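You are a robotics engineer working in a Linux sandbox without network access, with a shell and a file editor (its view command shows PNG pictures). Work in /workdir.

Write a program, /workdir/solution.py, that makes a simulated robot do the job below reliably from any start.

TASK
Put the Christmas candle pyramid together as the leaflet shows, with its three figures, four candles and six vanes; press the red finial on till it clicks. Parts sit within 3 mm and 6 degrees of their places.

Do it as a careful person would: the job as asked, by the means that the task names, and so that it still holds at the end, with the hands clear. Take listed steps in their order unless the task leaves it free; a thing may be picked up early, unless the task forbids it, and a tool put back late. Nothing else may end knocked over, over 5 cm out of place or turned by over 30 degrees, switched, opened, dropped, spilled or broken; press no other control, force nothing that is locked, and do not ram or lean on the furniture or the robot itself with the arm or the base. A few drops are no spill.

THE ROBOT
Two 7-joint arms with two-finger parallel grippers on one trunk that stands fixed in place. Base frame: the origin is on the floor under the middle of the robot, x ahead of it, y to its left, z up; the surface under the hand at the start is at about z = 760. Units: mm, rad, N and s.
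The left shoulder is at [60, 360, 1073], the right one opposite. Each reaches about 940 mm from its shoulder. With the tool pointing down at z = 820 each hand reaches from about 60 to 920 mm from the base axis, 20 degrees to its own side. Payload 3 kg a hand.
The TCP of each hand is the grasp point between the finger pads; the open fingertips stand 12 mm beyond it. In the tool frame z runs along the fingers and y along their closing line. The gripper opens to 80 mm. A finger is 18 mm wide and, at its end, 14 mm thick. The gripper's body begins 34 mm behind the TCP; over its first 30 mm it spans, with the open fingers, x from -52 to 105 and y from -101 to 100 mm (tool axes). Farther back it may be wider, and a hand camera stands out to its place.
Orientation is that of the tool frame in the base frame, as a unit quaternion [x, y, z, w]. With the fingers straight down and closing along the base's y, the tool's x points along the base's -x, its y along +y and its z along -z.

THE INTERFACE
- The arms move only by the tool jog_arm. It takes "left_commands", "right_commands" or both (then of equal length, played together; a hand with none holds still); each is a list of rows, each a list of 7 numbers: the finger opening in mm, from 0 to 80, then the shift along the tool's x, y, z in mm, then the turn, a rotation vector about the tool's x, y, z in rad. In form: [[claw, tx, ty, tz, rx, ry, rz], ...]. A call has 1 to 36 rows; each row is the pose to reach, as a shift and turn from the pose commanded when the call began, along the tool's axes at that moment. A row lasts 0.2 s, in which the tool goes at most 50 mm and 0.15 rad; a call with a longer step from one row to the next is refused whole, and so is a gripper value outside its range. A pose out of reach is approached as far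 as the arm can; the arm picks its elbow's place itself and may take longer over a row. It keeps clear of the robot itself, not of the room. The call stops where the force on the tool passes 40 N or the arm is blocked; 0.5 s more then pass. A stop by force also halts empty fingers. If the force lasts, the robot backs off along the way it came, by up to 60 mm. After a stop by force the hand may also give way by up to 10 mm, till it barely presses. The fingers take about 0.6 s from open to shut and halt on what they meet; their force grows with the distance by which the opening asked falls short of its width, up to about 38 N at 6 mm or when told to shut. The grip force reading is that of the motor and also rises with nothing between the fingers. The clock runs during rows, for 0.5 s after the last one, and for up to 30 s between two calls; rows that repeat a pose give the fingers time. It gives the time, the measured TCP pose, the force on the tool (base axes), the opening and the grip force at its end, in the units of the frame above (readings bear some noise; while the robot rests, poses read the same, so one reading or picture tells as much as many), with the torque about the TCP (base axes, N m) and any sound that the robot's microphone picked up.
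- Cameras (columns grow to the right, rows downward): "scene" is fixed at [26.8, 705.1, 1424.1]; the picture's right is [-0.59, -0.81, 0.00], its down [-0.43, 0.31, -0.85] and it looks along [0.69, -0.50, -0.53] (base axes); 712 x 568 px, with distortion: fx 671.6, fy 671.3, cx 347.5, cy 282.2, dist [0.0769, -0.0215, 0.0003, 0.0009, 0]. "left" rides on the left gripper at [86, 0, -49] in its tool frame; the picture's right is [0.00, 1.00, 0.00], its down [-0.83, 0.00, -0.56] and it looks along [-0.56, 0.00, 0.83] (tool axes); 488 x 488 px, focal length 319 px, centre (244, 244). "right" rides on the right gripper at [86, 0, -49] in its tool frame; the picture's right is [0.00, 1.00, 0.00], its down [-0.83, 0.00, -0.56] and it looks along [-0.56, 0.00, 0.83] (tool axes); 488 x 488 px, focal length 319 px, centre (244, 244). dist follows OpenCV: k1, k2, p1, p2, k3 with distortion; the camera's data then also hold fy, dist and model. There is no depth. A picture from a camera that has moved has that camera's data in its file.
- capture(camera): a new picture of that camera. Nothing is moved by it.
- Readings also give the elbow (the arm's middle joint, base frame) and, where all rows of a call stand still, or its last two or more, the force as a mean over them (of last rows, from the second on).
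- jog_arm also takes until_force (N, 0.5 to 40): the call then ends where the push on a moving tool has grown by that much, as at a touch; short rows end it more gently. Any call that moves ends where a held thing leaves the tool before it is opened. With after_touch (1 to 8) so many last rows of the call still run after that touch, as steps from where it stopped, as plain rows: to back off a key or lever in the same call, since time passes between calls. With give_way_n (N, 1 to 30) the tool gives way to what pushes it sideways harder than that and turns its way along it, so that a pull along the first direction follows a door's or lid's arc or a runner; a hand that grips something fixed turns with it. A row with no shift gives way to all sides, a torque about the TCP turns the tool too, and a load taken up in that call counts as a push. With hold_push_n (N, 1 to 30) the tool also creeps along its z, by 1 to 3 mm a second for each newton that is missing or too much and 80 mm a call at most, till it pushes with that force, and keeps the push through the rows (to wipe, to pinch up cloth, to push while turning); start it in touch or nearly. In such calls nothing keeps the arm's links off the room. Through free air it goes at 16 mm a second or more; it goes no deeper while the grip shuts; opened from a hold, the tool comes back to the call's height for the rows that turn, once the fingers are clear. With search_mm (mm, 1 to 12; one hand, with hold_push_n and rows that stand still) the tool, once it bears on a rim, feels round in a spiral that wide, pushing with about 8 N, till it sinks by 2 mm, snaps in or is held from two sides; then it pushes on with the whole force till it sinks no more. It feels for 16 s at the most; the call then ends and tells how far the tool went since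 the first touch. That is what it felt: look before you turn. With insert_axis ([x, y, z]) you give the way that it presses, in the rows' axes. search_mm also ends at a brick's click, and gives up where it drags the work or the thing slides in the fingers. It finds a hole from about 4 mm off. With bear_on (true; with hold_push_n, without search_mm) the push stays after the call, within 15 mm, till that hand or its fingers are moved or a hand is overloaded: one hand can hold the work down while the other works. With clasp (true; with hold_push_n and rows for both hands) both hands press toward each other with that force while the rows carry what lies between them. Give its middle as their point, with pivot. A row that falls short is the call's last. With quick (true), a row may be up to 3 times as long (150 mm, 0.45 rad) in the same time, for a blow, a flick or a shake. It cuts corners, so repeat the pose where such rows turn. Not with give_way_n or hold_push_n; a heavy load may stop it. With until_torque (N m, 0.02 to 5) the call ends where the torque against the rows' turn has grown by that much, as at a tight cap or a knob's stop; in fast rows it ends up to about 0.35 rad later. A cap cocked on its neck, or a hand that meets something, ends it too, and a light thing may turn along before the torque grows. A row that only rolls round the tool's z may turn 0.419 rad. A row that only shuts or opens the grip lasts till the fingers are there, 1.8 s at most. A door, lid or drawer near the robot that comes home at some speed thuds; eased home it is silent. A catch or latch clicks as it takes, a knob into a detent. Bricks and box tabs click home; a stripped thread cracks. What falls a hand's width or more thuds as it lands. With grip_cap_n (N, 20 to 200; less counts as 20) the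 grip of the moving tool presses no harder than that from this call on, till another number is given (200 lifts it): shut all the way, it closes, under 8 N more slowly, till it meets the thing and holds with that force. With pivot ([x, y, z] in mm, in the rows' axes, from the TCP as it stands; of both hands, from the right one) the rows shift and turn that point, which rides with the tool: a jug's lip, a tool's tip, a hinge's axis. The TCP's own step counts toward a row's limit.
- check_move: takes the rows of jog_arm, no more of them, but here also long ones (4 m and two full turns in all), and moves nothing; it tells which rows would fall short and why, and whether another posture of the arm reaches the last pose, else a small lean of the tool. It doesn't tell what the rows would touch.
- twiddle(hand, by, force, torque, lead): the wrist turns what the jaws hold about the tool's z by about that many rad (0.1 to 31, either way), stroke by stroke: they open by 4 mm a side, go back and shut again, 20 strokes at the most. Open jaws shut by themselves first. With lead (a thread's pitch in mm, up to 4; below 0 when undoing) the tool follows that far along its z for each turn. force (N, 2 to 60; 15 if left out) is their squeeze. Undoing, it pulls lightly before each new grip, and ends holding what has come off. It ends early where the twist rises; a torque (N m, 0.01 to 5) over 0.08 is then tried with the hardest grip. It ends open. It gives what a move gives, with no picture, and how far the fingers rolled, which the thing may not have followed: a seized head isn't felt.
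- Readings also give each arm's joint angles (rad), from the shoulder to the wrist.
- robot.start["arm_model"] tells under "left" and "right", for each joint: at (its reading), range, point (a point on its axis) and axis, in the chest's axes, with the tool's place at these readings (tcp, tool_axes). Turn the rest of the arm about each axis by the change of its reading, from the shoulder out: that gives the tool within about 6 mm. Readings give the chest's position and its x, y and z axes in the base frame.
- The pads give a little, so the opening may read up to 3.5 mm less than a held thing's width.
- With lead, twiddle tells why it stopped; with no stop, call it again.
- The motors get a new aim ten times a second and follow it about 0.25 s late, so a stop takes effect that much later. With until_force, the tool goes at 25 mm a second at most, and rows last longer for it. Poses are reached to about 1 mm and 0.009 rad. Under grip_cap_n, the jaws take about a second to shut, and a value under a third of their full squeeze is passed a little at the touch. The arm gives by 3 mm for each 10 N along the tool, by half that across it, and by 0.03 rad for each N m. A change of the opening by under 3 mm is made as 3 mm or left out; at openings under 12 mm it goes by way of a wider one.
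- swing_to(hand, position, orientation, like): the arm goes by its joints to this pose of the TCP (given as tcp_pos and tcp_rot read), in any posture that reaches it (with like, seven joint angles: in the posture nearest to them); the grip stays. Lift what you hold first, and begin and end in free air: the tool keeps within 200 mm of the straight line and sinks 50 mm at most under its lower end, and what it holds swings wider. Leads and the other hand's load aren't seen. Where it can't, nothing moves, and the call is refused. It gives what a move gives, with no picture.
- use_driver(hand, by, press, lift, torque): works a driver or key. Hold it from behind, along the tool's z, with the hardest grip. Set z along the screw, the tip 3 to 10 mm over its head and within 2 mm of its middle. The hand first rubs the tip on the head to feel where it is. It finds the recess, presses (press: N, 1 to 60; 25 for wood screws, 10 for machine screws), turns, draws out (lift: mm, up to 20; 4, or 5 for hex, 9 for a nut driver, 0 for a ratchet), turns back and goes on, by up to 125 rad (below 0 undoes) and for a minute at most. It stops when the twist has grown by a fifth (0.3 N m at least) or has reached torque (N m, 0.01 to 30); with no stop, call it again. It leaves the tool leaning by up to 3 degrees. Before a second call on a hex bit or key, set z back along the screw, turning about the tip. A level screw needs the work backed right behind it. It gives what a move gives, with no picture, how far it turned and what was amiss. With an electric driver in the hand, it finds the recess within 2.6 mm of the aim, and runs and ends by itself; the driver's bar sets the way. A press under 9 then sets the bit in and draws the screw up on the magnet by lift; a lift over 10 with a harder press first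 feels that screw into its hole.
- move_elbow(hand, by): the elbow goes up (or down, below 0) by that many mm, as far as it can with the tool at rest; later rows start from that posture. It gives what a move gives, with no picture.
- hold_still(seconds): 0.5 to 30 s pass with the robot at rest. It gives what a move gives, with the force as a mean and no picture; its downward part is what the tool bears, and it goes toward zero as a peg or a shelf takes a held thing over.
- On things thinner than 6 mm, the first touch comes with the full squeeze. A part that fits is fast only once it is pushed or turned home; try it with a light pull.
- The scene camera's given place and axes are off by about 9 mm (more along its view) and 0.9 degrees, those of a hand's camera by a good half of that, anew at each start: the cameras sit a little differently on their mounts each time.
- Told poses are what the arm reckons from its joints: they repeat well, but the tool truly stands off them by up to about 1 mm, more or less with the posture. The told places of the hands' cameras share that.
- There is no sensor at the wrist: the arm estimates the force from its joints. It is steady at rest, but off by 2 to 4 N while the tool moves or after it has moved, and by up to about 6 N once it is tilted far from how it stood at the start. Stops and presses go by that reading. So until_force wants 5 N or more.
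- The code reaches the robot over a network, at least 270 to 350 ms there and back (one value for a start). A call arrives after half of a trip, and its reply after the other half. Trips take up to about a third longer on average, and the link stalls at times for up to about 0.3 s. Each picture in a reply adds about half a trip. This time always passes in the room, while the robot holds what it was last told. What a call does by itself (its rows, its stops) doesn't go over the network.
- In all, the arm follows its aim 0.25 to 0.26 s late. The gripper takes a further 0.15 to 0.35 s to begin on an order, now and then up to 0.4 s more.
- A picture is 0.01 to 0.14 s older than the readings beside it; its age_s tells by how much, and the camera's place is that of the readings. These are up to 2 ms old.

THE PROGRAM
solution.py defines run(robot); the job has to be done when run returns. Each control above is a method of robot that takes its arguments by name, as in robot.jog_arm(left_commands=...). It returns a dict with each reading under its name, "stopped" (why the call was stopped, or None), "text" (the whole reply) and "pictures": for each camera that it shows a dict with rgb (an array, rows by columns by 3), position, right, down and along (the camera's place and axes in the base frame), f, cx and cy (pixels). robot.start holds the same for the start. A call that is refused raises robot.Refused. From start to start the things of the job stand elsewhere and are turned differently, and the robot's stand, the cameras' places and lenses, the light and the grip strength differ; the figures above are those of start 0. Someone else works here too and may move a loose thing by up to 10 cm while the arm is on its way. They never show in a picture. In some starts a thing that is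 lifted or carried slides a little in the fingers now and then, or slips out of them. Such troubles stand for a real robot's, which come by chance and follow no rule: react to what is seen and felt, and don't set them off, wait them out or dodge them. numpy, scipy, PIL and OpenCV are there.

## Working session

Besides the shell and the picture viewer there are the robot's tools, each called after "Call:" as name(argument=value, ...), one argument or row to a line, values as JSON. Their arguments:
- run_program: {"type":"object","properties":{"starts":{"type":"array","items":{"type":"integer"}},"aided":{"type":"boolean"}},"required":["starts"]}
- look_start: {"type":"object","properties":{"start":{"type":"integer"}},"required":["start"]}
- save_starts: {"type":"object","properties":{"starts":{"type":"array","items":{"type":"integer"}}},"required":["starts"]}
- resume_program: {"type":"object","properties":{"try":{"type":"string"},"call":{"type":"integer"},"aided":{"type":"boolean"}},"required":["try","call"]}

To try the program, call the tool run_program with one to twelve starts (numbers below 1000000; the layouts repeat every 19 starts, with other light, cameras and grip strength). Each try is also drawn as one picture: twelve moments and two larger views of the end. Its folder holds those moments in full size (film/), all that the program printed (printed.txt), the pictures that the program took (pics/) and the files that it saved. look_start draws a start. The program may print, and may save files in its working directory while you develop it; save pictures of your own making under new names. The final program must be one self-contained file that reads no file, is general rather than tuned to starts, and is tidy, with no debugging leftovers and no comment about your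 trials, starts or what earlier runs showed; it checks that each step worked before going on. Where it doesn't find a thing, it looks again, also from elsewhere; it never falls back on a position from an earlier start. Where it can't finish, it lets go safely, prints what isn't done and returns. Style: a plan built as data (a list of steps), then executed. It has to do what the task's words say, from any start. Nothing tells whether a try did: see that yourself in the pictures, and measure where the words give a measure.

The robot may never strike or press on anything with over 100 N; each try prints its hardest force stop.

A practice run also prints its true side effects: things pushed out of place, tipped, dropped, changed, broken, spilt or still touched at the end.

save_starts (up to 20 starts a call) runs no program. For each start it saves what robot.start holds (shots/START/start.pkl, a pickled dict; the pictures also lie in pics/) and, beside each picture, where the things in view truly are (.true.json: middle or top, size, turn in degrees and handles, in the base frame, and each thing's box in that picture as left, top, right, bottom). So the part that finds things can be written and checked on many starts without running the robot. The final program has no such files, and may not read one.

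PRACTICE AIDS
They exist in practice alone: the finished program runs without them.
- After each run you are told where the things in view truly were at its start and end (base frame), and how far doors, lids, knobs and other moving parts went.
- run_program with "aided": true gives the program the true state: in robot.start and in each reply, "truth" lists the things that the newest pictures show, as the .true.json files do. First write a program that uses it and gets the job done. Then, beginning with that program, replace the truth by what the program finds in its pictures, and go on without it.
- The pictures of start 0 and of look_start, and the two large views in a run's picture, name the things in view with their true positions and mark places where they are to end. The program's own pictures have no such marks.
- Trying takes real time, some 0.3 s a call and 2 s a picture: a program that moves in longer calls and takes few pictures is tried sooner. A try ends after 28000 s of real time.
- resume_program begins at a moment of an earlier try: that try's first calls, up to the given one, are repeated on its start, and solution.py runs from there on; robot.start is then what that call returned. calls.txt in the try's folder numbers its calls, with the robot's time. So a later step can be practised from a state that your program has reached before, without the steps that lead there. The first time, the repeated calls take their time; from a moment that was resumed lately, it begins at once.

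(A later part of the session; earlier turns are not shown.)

View /workdir/tmp/a.png

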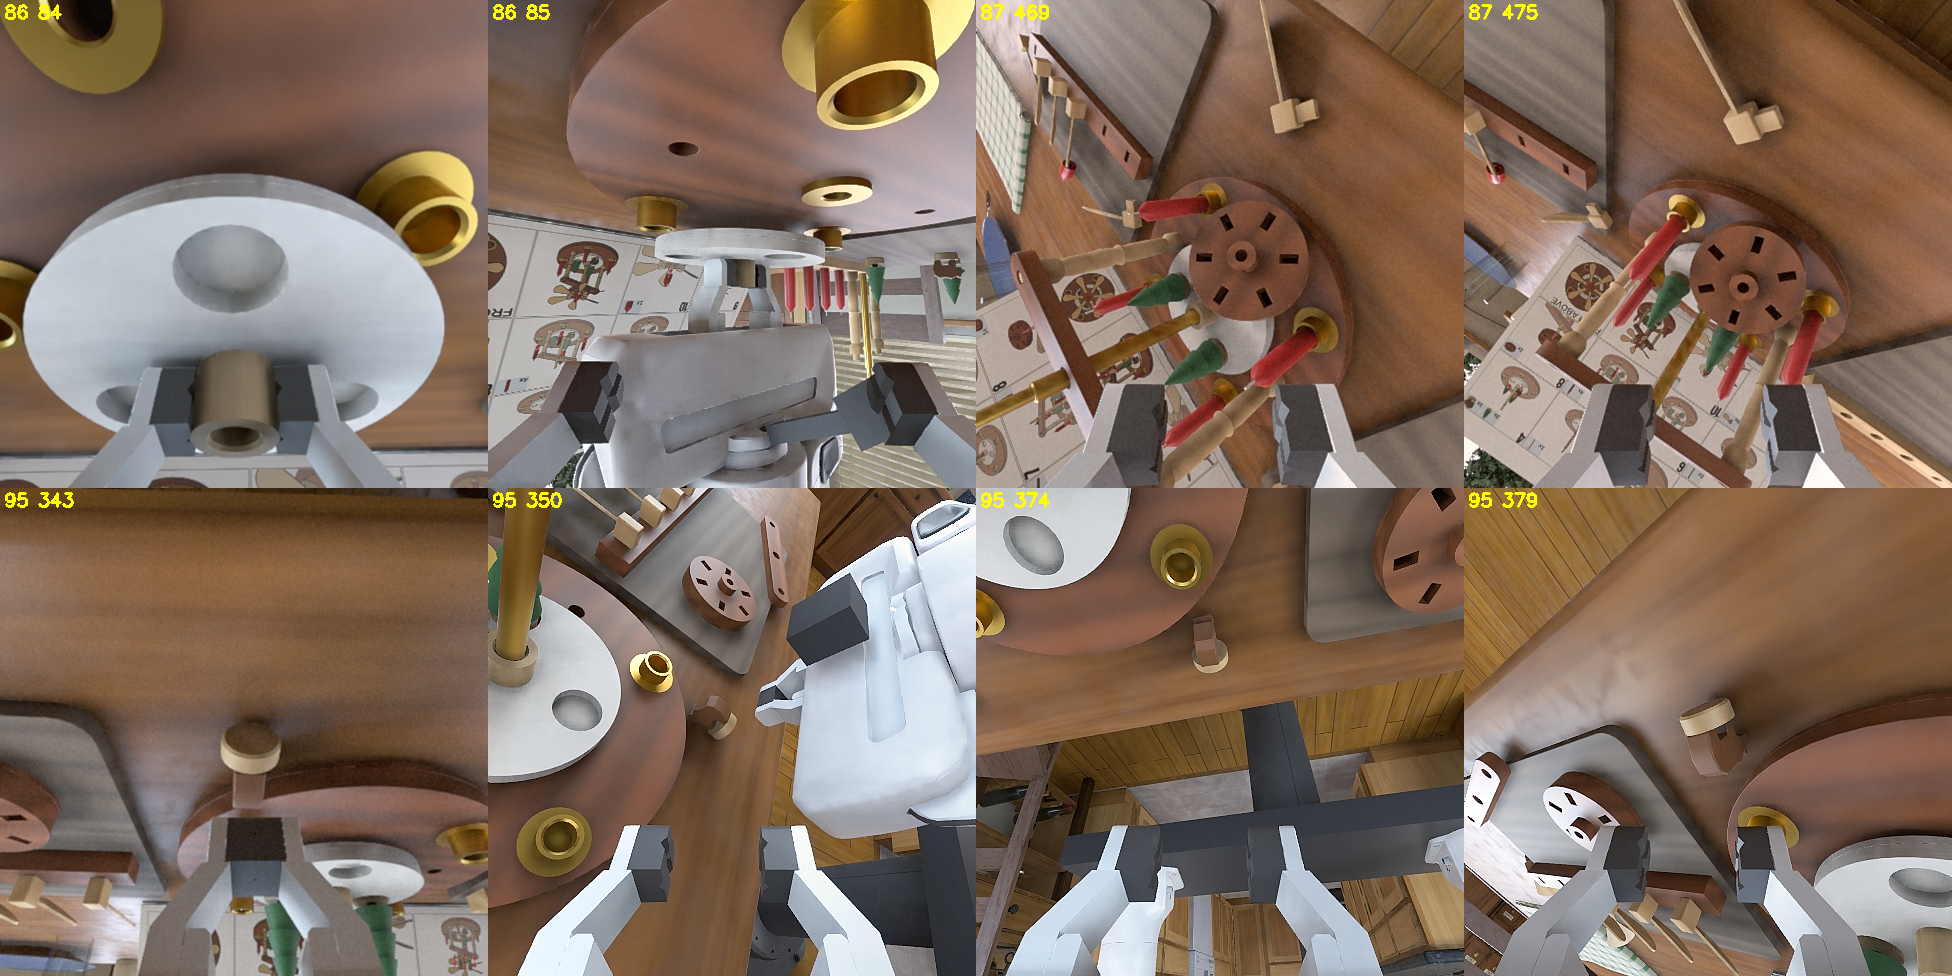

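```bash
cd /workdir && echo '{}' > dev.json && wc -l src/* && cat src/j_job.py
```

```text
   207 src/a_geom.py
   165 src/b_fit.py
    37 src/base0.py
   184 src/c_parts.py
   208 src/d_find.py
    23 src/e1.py
    46 src/e2.py
   232 src/e_arm.py
   272 src/f_room.py
   164 src/g_survey.py
   422 src/h_plan.py
   274 src/i_work.py
   279 src/j_job.py
    38 src/kin.py
   194 src/z_dev.py
  2745 total


# ---------------------------------------------------------------- the job

class Put:
    """Parts of some kind go straight down into the seats of their host, so deep.

    A part has to be lined up within so many mm; mouth is the height over the seat at which it is watched.
    It may end so many mm short and degrees askew, and needs a firm push over the last mm of its snap.
    Before that it may have to pass over guides, each at some height, from as high as rise."""

    def __init__(self, kind, host, seats, depth, within, mouth=None, askew=4.5, snap=0.0, guides=None, rise=None):
        self.kind, self.host, self.seats, self.depth, self.within = kind, host, seats, depth, within
        self.mouth, self.guides, self.rise = mouth or depth + 3, guides or {}, rise or depth + HOVER
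        self.askew, self.snap, self.short, self.tries = askew, snap, 2.3, 3
        self.proud = self.short + depth / 50
        self.name, self.needed, self.patience = f'put a {kind.name} on the {host.name}', True, 6 + 2 * len(seats)

    def occupants(self, bench):
        """Each seat in the base frame, and the part that is in it or None."""
        host = bench.all_of(self.host)[0]
        return [(seat, next((thing for thing in riders_of(bench, host) if thing.kind is self.kind and
                             np.linalg.norm(apply(seat, thing.shape.middle) - thing.middle) < 19), None))
                for seat in host.pose @ np.array(self.seats)]

    def free_seats(self, bench):
        return [seat for seat, thing in self.occupants(bench) if not thing]

    def loose(self, bench):
        return [thing for thing in bench.all_of(self.kind) if not thing.parent]

    def fits(self, thing, seat):
        """A part can't sink into its seat or shift much there, so what counts most is whether it stands proud."""
        gap, angle, spin = misfit(thing, seat)
        proud = thing.middle[2] - apply(seat @ spin, thing.shape.middle)[2]
        return proud <= self.proud and gap <= 5 and angle <= self.askew

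    def check(self, bench):
        """A part that seems to sit badly is looked at again; it counts as loose while it does."""
        host = bench.all_of(self.host)[0]
        for k, (seat, thing) in enumerate([] if self.snap else self.occupants(bench)):
            if thing and not self.fits(thing, seat):
                track(look_closer(bench, thing.middle, 30, 170, 3, [thing]), [thing, host])
                seat = host.pose @ self.seats[k]
                if not self.fits(thing, seat):
                    thing.put(None, thing.pose)
                    raise Trouble('the {} sits {:.1f} mm and {:.0f} degrees off'.format(thing.kind.name, *misfit(thing, seat)))
            for other in [] if thing else self.loose(bench):
                if self.fits(other, seat):
                    seat_in(other, host, seat)

    def choose(self, bench, things, count=0):
        """The best way to a free seat; those that are easy to reach are saved for the awkward parts that come last."""
        seats, middle = self.free_seats(bench), bench.all_of(BASE)[0].middle
        ease = [1.5 + 1.5 * unit((seat[:3, 3] - middle)[:2]) @ (-0.77, 0.64) for seat in seats]
        return choose(bench, things, seats, self.rise, np.subtract(ease, min(ease)), count)

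    def turn_host(self, bench, things):
        """Turns the hub if that brings a free seat to where it can be reached; tells whether it did."""
        host = bench.all_of(self.host)[0]
        for degrees in (60, -60, 120, -120, 180) if self.host is HUB and riders_of(bench, host) else ():
            with supposing(host, host.parent, host.pose @ turn('z', degrees)):
                way = self.choose(bench, things)
            if way:
                turn_by(bench, host, np.clip(degrees, -60, 60))
                return True
        return False

    def fetch(self, bench):
        """Picks up a part; one that sits badly in a seat comes first."""
        things, seats = self.loose(bench), self.free_seats(bench)
        things = [thing for thing in things if any(distance(thing.pose, seat) < 20 for seat in seats)] or things
        way = self.choose(bench, things)
        if way or not self.turn_host(bench, things):
            way = way or self.kind is VANE and self.choose(bench, things, 30000)
            hold = way[1] if way else choose_any(bench, things)
            if not hold:
                raise Lost(RANDOM.choice(things), 'cannot be picked up as it seems to lie')
            with trying(hold):
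                pick(bench, hold)

    def deliver(self, bench, thing):
        """Puts the held part in, or else passes it on or lays it down for a better grip."""
        way, seats = self.choose(bench, [thing]), self.free_seats(bench)
        if way and not way[2]:
            with trying(way[3]):
                return place(bench, way[3], self, bench.all_of(self.host)[0])
        for detour in (choose_relay, choose_detour) if self.kind is VANE else (choose_detour, choose_relay):
            way = way or detour(bench, thing, seats, self.rise)
        if way:
            with trying(*way[2] or way[3:]):
                hand_over(bench, *way[2]) if way[2] else put_down(bench, way[3])
        elif not self.turn_host(bench, [thing]):
            set_down(bench, thing.parent)
            raise Trouble(f'there is no way to {self.name}')

    def advance(self, bench):
        """Does the next thing toward this step; tells whether it is done."""
        self.check(bench)
        if not self.free_seats(bench):
            return True
        held = [arm.held for arm in bench.arms if arm.held]
        self.deliver(bench, held[0]) if held else self.fetch(bench)
        return False


class Turn:
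    """The turntable or the hub is turned to stand as the leaflet shows it."""

    def __init__(self, kind):
        self.kind, self.name, self.needed, self.patience = kind, f'turn the {kind.name} as drawn', False, 2

    def advance(self, bench):
        host, base = bench.all_of(self.kind)[0], bench.all_of(BASE)[0]
        degrees = min((yaw_of(inv(host.pose @ spin) @ base.pose) for spin in self.kind.spins), key=abs)
        if abs(degrees) > 2.5:
            turn_by(bench, host, np.clip(degrees, -60, 60))
        return abs(degrees) <= 2.5


class LookOver:
    """The whole pyramid is looked at from both sides, so that the later steps can put right what has shifted."""

    name, needed, patience = 'look the pyramid over', False, 1

    def advance(self, bench):
        pictures = []
        for arm in bench.arms:
            bench.park(bench.other(arm))
            for height, elevation in ((50, 20), (190, 45)):
                points = square_round(bench.all_of(BASE)[0].middle + height * UP, 60)
                bench.watch(arm, points, 280, [picture.pose for picture in pictures], but=bench.things, elevation=elevation)
                pictures.append(bench.look(arm))
        for host in bench.all_of(TURNTABLE) + bench.all_of(HUB):
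            with contextlib.suppress(Lost):
                track(pictures, [host] + riders_of(bench, host), nudges=TWISTS)
        for thing in list(bench.things):
            if thing.parent and thing.kind in (SPRUCE, BEAR, CANDLE, VANE):
                try:
                    track(pictures, [thing])
                except Lost:
                    find_again(bench, thing)
        return True


FIGURE_SEATS = [recess @ shift(0, 0, -6) @ turn('z', 90) for recess in RECESSES]
PUT_SPRUCES = [Put(SPRUCE, TURNTABLE, [seat], depth=6, within=0.3) for seat in FIGURE_SEATS[1:]]
PUT_BEAR = Put(BEAR, TURNTABLE, FIGURE_SEATS[:1], depth=6, within=0.3, askew=5)
PUT_CANDLES = [Put(CANDLE, BASE, [CUPS[k] @ shift(0, 0, 0.8)], depth=13.2, within=0.6) for k in (0, 3, 2, 1)]
PUT_VANES = Put(VANE, HUB, SLOTS, depth=14.7, within=0.5, mouth=3, askew=7.5)
PLAN = [
    Put(TURNTABLE, BASE, [shift(0, 0, 22) @ turn('z', 120)], depth=0, within=0.5),
    Put(SPINDLE, BASE, [shift(0, 0, 6)], depth=46, within=0.9),
    *PUT_SPRUCES,
    Turn(TURNTABLE),
    PUT_BEAR,
    *[Put(PILLAR, BASE, [seat @ shift(0, 0, -11)], depth=11, within=0.6) for seat in PILLAR_HOLES],
    Put(BEAM, BASE, [shift(0, 0, 148)], depth=11, within=0.3, guides={SPINDLE: 30}, rise=70),
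    *PUT_CANDLES,
    Put(HUB, SPINDLE, [shift(0, 0, 172.4)], depth=35.6, within=0.45),
    PUT_VANES,
    Put(FINIAL, SPINDLE, [shift(0, 0, 199)], depth=9, within=0.35, snap=2),
    LookOver(),
    *PUT_SPRUCES, PUT_BEAR, *PUT_CANDLES, PUT_VANES,
    Turn(HUB),
    Turn(TURNTABLE),
]
ANY_HEIGHT = (0, 10, 18, 25, 33)


def set_down(bench, arm):
    """Lays down what a hand holds: as planned if there is a way, and else as it hangs, till it touches."""
    thing = arm.held
    for way in itertools.islice(ways_down(bench, thing), 4):
        if not way[2]:
            with contextlib.suppress(Trouble):
                return put_down(bench, way[3])
    if arm.held:
        hangs = [turn('z', yaw) @ pose for pose in (pose_of(arm.pose[:3, :3], (0, 0, 0)), DOWN) for yaw in (0, 45, -45, 90, -90)]
        tools = np.array([shift(*spot[:2, 3], TABLE + 130) @ hang for spot in free_spots(bench, thing, thing.kind.lays[0])[:40]
                          for hang in hangs if hang[2, 2] < -0.7]).reshape(-1, 4, 4)
        space, load, others = bench.space(arm), bench.load(arm), Space(bench.bodies()[1:])
        joints, costs = postures(arm.side, tools)
        for k in np.argsort(costs + np.arange(len(costs)) / 40)[:150]:
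            if (costs[k] < np.inf and space.lets_pass(arm.side, joints[k], arm.width, load)
                    and others.hand_gap(shift(0, 0, -100) @ tools[k], arm.width + 25, True) > 0
                    and route(space, arm.side, arm.joints, joints[k], arm.width, load, MARGIN - 6)):
                bench.travel(arm, tools[k], joints[k])
                break
        above = arm.pose
        arm.go((shift(0, 0, TABLE + 5 - above[2, 3]) @ above, 4), until_force=6)
        arm.held = None
        thing.put(None, thing.pose)
        arm.go((above, 10), opening=min(80.0, arm.width + 25))


def find_in_hand(bench, arm):
    """Looks from all sides at a thing that has moved in the fingers; tells whether it was made out."""
    bench.clear_off(arm)
    swings = [turn('y', angle) @ slide for angle in (0, 50, -50, 90, -90) for slide in SLIDES[:2] + SLIDES[4:6]]
    with contextlib.suppress(Trouble):
        pictures = bench.look_round(bench.other(arm), square_round(arm.pose[:3, 3], 25), 170, 2, [arm.held], 20)
        track(pictures + [bench.look(arm)], [arm.held], bench.arms, SLIDES + swings)
        return True
    return False


def find_again(bench, thing):
    """Searches for a thing in the hand that held it, else where it was last seen, and else all round that place."""
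    arm = thing.parent if thing.parent in bench.arms else None
    if arm and arm.width > 0.7:
        if find_in_hand(bench, arm):
            return
        set_down(bench, arm)
    elif arm:
        arm.held = None
    else:
        before = thing.pose
        with contextlib.suppress(Lost):
            track(look_closer(bench, thing.middle, thing.shape.radius, max(170, 2 * thing.shape.radius), but=[thing]), [thing])
            thing.plainness *= 0.85 if apart(thing.kind, before, thing.pose) < 4 else 1
            return
    middle, slack = thing.middle, thing.slack if thing.kind is BASE else LOOSE
    thing.put(None, thing.pose)
    place_in_list = bench.things.index(thing)
    pictures = look_closer(bench, np.r_[middle[:2], TABLE + 20], 100, 280, 3)
    bench.things.remove(thing)
    for picture in pictures:
        picture.covers = [cover for cover in picture.covers if cover[1][-1] is not thing.rest]
    try:
        (found,) = seek(bench, pictures, thing.kind, 1, middle[:2] - 140, middle[:2] + 140,
                        None if thing.kind is BASE else ANY_HEIGHT)
        bench.things.remove(found)
        thing.put(None, found.pose, slack=slack)
    finally:
        bench.things.insert(place_in_list, thing)
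        colour_maps.cache_clear()


def carry_out(bench, step):
    """Works at a step till it is done; what is lost on the way is searched for."""
    troubles, lost = 0, None
    for _ in range(12 * step.patience):
        try:
            if lost:
                find_again(bench, lost)
            lost = None
            if step.advance(bench):
                return
        except Trouble as trouble:
            print(f'{step.name}: {trouble}')
            troubles += 4 if lost else 1
            lost = trouble.thing if isinstance(trouble, Lost) else lost
            if troubles > step.patience:
                break
    raise Trouble(f'it could not {step.name}')


def stand_back(bench):
    for arm in bench.arms:
        with contextlib.suppress(Trouble):
            if arm.held:
                set_down(bench, arm)
        with contextlib.suppress(Trouble):
            bench.park(arm)


def run(robot):
    bench, undone = Bench(robot), list(PLAN)
    try:
        survey(bench)
        for step in PLAN:
            with contextlib.suppress(*[] if step.needed else [Trouble]):
                carry_out(bench, step)
                undone.remove(step)
    except Trouble as trouble:
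        print(f'Giving up: {trouble}')
    stand_back(bench)
    print('Not done: ' + '; '.join(step.name for step in undone) if undone else 'The pyramid is put together.')
```

```bash
cd /workdir && cat src/i_work.py
```

```text
# ---------------------------------------------------------------- picking up, handing over and putting in

IN_HAND = (1.5, 0.3, 1.5, 1.5, 3, 1.5)
SEATED = (0.5, 0.5, 0.5, 0.5, 0.5, 3)
GLIMPSED = 0.15
BACKLASH = 1.3


def agreement(pictures, things):
    """The share of the things' edges that the pictures bear out; inner edges that don't show count for little."""
    found, sought = 0.0, 10.0
    for picture, shape, chain in sightings_of(pictures, things):
        _, pixels, normals = visible_edges(picture, shape, chain)
        if len(pixels):
            offset, clear = edge_offsets(picture, pixels, normals, 1.5)
            matched = clear * np.exp(-(offset / 1.1) ** 2)
            inner = picture.sample([pixels + 4 * normals, pixels - 4 * normals], outline_mask(picture, [(shape, chain)])).all(0)
            found, sought = found + matched.sum(), sought + np.where(inner, 0.3 + 0.7 * matched, 1).sum()
    return found / sought


def sightings_of(pictures, things):
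    return [(picture, shape, chain) for picture in pictures for shape, chain in picture.covers
            if any(chain[-1] is thing.rest for thing in things)]


def refit(pictures, things, arms=(), loosely=1.0, reach=3):
    """Corrects the poses of the things, and of the arms, by the pictures.

    Tells how well the first thing agrees with them, along with those of the others that sit on it."""
    free = [thing.play.trust(np.multiply(thing.slack, loosely if thing is things[0] else 1)) for thing in things]
    free += [arm.chain[0].trust((0.6, 0.1)) for arm in arms]
    fit(sightings_of(pictures, things), [each for each in (10, 8, 6, 4, 3, 2, 1.5, 1.5) if each <= reach])
    for guess in free:
        guess.trust(None)
    return agreement(pictures, [thing for thing in things if things[0] in (thing, thing.parent)])


def track(pictures, things, arms=(), nudges=()):
    """Refits the first of the things, which may have moved a little, e.g. by one of the nudges; else it is lost."""
    guesses, same = [thing.play for thing in things] + [arm.chain[0] for arm in arms], np.eye(4)
    before, start, results = [guess.pose for guess in guesses], things[0].pose, []
    for loosely, reach, nudge in [(1, 3, same), (1, 6, same), (3, 10, same)] + [(2, 10, nudge) for nudge in nudges]:
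        for guess, pose in zip(guesses, [before[0] @ nudge] + before[1:]):
            guess.pose = pose
        share = refit(pictures, things, arms, loosely, reach)
        share -= min(0.05, apart(things[0].kind, start, things[0].pose) / 200)
        results.append((share, [guess.pose for guess in guesses]))
        if len(results) > 1 and max(result[0] for result in results) > 0.7:
            break
    share, poses = max(results, key=lambda result: result[0])
    for guess, pose in zip(guesses, poses if share > things[0].plainness else before):
        guess.pose = pose
    if share <= things[0].plainness:
        raise Lost(things[0])


SLIDES = [shift(x, 0, z) @ turn('y', angle) for x, z, angle in (
    (6, 0, 0), (-6, 0, 0), (0, 0, 12), (0, 0, -12), (0, 6, 0), (0, -6, 0), (0, 12, 0), (0, 0, 25), (0, 0, -25))]
TWISTS = [turn('z', angle) for angle in (8, -8, 16, -16, 25, -25)]


@contextlib.contextmanager
def trying(*holds):
    """If something goes wrong with these holds, others are preferred from then on."""
    try:
        yield
    except Trouble:
        holds[0].thing.misses += holds
        raise


def make_room(bench, hold):
    """Parks the other arm if it is in the way of a hold."""
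    other = bench.other(hold.arm)
    if not Space(hold.bodies()).lets_pass(other.side, other.joints, other.width, bench.load(other)):
        bench.park(other)


def close_in(bench, hold, offset, helpers=()):
    """Brings the open hand from the gate round the thing, steering by pictures, and shuts it."""
    arm, thing, grip = hold.arm, hold.thing, hold.grip
    if arm.opening > hold.opening + 8:
        bench.clear_off(arm)
        arm.go(opening=hold.opening)
    bench.travel(arm, *hold.gate)
    pictures, away = [bench.look(helper) for helper in helpers], unit(hold.gate[0][:3, 3] - hold.tool[:3, 3])
    for back in (22, 0):
        pictures.append(bench.look(arm))
        track(pictures, [thing], [arm] if helpers else [])
        tool = thing.pose @ offset
        if distance(tool, hold.tool) > 7 or angle_between(tool, hold.tool) > 10:
            arm.line((hold.gate[0], 10))
            raise Trouble(f'the {thing.kind.name} lies otherwise than planned for')
        arm.go((shift(*back * away) @ tool, 9 if back else 5), opening=hold.opening, **{} if back else {'until_force': 10})
    short = distance(arm.pose, tool)
    if short < 4:
        arm.go(opening=0.0)
    if short >= 4 or not max(0.7, grip.width - 4.5) < arm.width < grip.span + 3:
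        width = arm.width
        let_go(hold)
        raise Trouble(f'the fingers stopped {short:.0f} mm short and {width:.0f} mm wide at the {thing.kind.name}')
    arm.held = thing
    thing.put(arm, arm.pose @ inv(grip.settled), arm.pose, IN_HAND)


def check_hold(bench, arm, nudges=()):
    track([bench.look(arm)], [arm.held], nudges=list(nudges) + SLIDES)


def pick(bench, hold):
    arm = hold.arm
    make_room(bench, hold)
    close_in(bench, hold, inv(hold.thing.pose) @ hold.tool)
    arm.line((shift(*hold.above[:3, 3] - hold.tool[:3, 3]) @ arm.pose, 4), (hold.outlet[0], 12))
    check_hold(bench, arm, [inv(hold.grip.pose) @ hold.grip.settled])


def let_go(hold):
    """Opens the hand and draws it back to the gate."""
    arm, away = hold.arm, hold.gate[0][:3, 3] - hold.tool[:3, 3]
    arm.held = None
    arm.line((shift(*12 * unit(away)) @ arm.pose, 5), (shift(*away) @ arm.pose, 12), opening=hold.opening)


def hand_over(bench, give, take):
    offset = inv(give.pose) @ take.tool
    make_room(bench, give)
    bench.travel(give.arm, give.tool, give.joints)
    close_in(bench, take, offset, [give.arm])
    let_go(give)
    check_hold(bench, take.arm)


def misfit(thing, seat):
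    """How far a thing is from a seat, in mm and degrees, and the spin of it that fits best."""
    spin = min(thing.kind.spins, key=lambda spin: angle_between(thing.pose, seat @ spin))
    if thing.kind.round:
        spin = spin @ turn('z', yaw_of(inv(seat @ spin) @ thing.pose))
    return distance(thing.pose, seat @ spin), angle_between(thing.pose, seat @ spin), spin


def seat_in(thing, host, seat, exactly=False):
    """From now on the thing rides on its host."""
    thing.put(host, seat if exactly else thing.pose @ inv(misfit(thing, seat)[2]), seat, SEATED)


def push_till_click(arm):
    """Pushes straight down, harder and harder, but no farther than a snap goes; tells whether it clicked."""
    start, clicked = arm.pose, False
    for depth in (9, 13, 18, 24, 32):
        stopped = arm.go((shift(0, 0, -depth) @ start, 1.0), yields=50, until_force=30)
        clicked = any(sound in arm.reply['text'].partition('heard')[2] for sound in ('snap', 'click'))
        if clicked or stopped or distance(start, arm.pose) > 6:
            break
    arm.go((arm.pose, 3), yields=50)
    return clicked


def press_home(arm):
    """Presses the held finial on; if it slides in the fingers instead, they take it by its cone. Tells whether it clicked."""
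    finial, pose = arm.held, arm.held.pose
    if push_till_click(arm):
        return True
    arm.held = None
    arm.go((pose_of(arm.pose[:3, :3], apply(pose, (0, 0, 34))), 3), opening=arm.width + 7)
    arm.go(opening=0.0)
    finial.put(arm, pose, arm.pose, IN_HAND)
    clicked = push_till_click(arm)
    arm.held = finial
    return clicked


def place(bench, hold, step, host):
    """Lines the held thing up over its seat while the other camera watches, lowers it in and lets go."""
    arm, thing, watcher, (base,) = hold.arm, hold.thing, bench.other(hold.arm), bench.all_of(BASE)
    goal, lags = inv(host.pose) @ hold.pose, []
    seat = min(step.seats, key=lambda seat: np.linalg.norm(apply(seat, thing.shape.middle) - apply(goal, thing.shape.middle)))
    mouth = apply(host.pose @ seat, (0, 0, step.mouth))
    beside = [other for other in bench.things if other is not host and other.parent and other.parent not in bench.arms
              and (other.kind in step.guides or other.shape.gap(apply(inv(other.pose), [mouth]))[0] < 15)]

    def pose_at(height, guide=None):
        pose = host.pose @ shift(0, 0, height) @ goal
        if guide:
            axis = bench.all_of(guide)[0].pose
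            pose[:3, 3] = apply(axis, (0, 0, (pose[2, 3] - axis[2, 3]) / axis[2, 2]))
        return pose

    def tool_at(height, guide=None):
        return pose_at(height, guide) @ inv(thing.pose) @ arm.pose

    def measure():
        pictures = [bench.look(arm), bench.look(watcher)]
        track(pictures, [thing, host] + beside, bench.arms, SLIDES)
        return pictures

    def line_up(height, guide, lead):
        for _ in range(5):
            arm.line(*lead, (shift(1, 1, 4) @ tool_at(height, guide), 5), (tool_at(height + 1.5, guide), 2),
                     (tool_at(height, guide), 2), until_force=10)
            measure()
            lags.append(to_vector(inv(arm.told) @ arm.aim))
            arm.lag, lead = arm.told @ from_vector(np.mean(lags, axis=0)) @ inv(arm.told), []
            entry = apply(inv(goal) @ seat, (0, 0, step.mouth - step.depth - HOVER))
            off = apply(thing.pose, entry) - apply(pose_at(height, guide), entry)
            if np.linalg.norm(off[:2]) < step.within and abs(off[2]) < 1 and misfit(thing, host.pose @ seat)[1] < 0.8:
                return

    make_room(bench, hold)
    bench.travel(arm, *hold.outlet)
    skin = apply(shift(0, 0, step.depth + HOVER) @ hold.pose, thing.shape.skin(12))
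    points = np.vstack([square_round(mouth, 8), square_round(mouth, 4), skin[np.linspace(0, len(skin) - 1, 8).astype(int)]])
    bench.watch(watcher, points, 150, [hold.tool @ CAMERA], hold.bodies(), [thing, host], 30)
    if agreement(measure(), [base]) < GLIMPSED and host is base:
        raise Lost(base)
    for guide, height in step.guides.items():
        line_up(height + HOVER, guide, [(tool_at(step.rise, guide), 9)])
        arm.go((tool_at(height - 6, guide), 1.5), until_force=7)
    lead = []
    for _ in range(step.tries):
        line_up(step.depth + HOVER, None, lead)
        arm.go((tool_at(max(step.depth - 3, 0)), 1.5), (tool_at(min(step.depth, 3) / 2), 4), (tool_at(-1.0), 1.2),
               until_force=7)
        measure()
        gap = misfit(thing, host.pose @ seat)[0]
        if gap <= step.short + step.snap and (not step.snap or press_home(arm)):
            break
        lead = [(shift(0, 0, step.depth + HOVER - gap) @ arm.pose, 3)]
    else:
        arm.line(*lead, (tool_at(step.rise + 3), 4), (hold.outlet[0], 12))
        raise Trouble(f'the {thing.kind.name} stopped {gap:.1f} mm short')
    seat_in(thing, host, host.pose @ seat, bool(step.snap))
    let_go(hold)
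    measure()


def put_down(bench, hold):
    """Lays the held thing on the table."""
    arm, thing = hold.arm, hold.thing
    make_room(bench, hold)
    bench.travel(arm, *hold.outlet)
    check_hold(bench, arm)
    tool = hold.pose @ inv(thing.pose) @ arm.pose
    arm.line((shift(0, 0, HOVER + 2) @ tool, 8))
    arm.go((shift(0, 0, -1) @ tool, 1.2), until_force=6)
    thing.put(None, thing.pose)
    let_go(hold)
    track([bench.look(arm)], [thing])


def riders_of(bench, host):
    return [thing for thing in bench.things if thing.parent is host]


def turn_by(bench, host, degrees):
    """Turns the turntable or the hub about the spindle, by a thing that sits in it."""
    degrees += BACKLASH * np.sign(degrees)
    hold, arc = choose_crank(bench, host, degrees)
    arm, rider = hold.arm, hold.thing
    seated = (host, rider.play, rider.rest, rider.slack)
    with trying(hold):
        make_room(bench, hold)
        make_room(bench, arc[-1])
        close_in(bench, hold, inv(rider.pose) @ hold.tool)
        rider.parent, rider.play, rider.rest, rider.slack = seated
        arm.held, start, tool = None, host.pose, arm.pose
        arm.go(*[(start @ turn('z', angle) @ inv(start) @ tool, 6) for angle in np.linspace(0, degrees, len(arc))[1:]],
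               until_force=12)
        host.put(host.parent, start @ turn('z', yaw_of(arm.pose @ inv(tool))), start, host.slack)
        let_go(arc[-1])
        track([bench.look(arm)], [host] + riders_of(bench, host), [arm], TWISTS)
```

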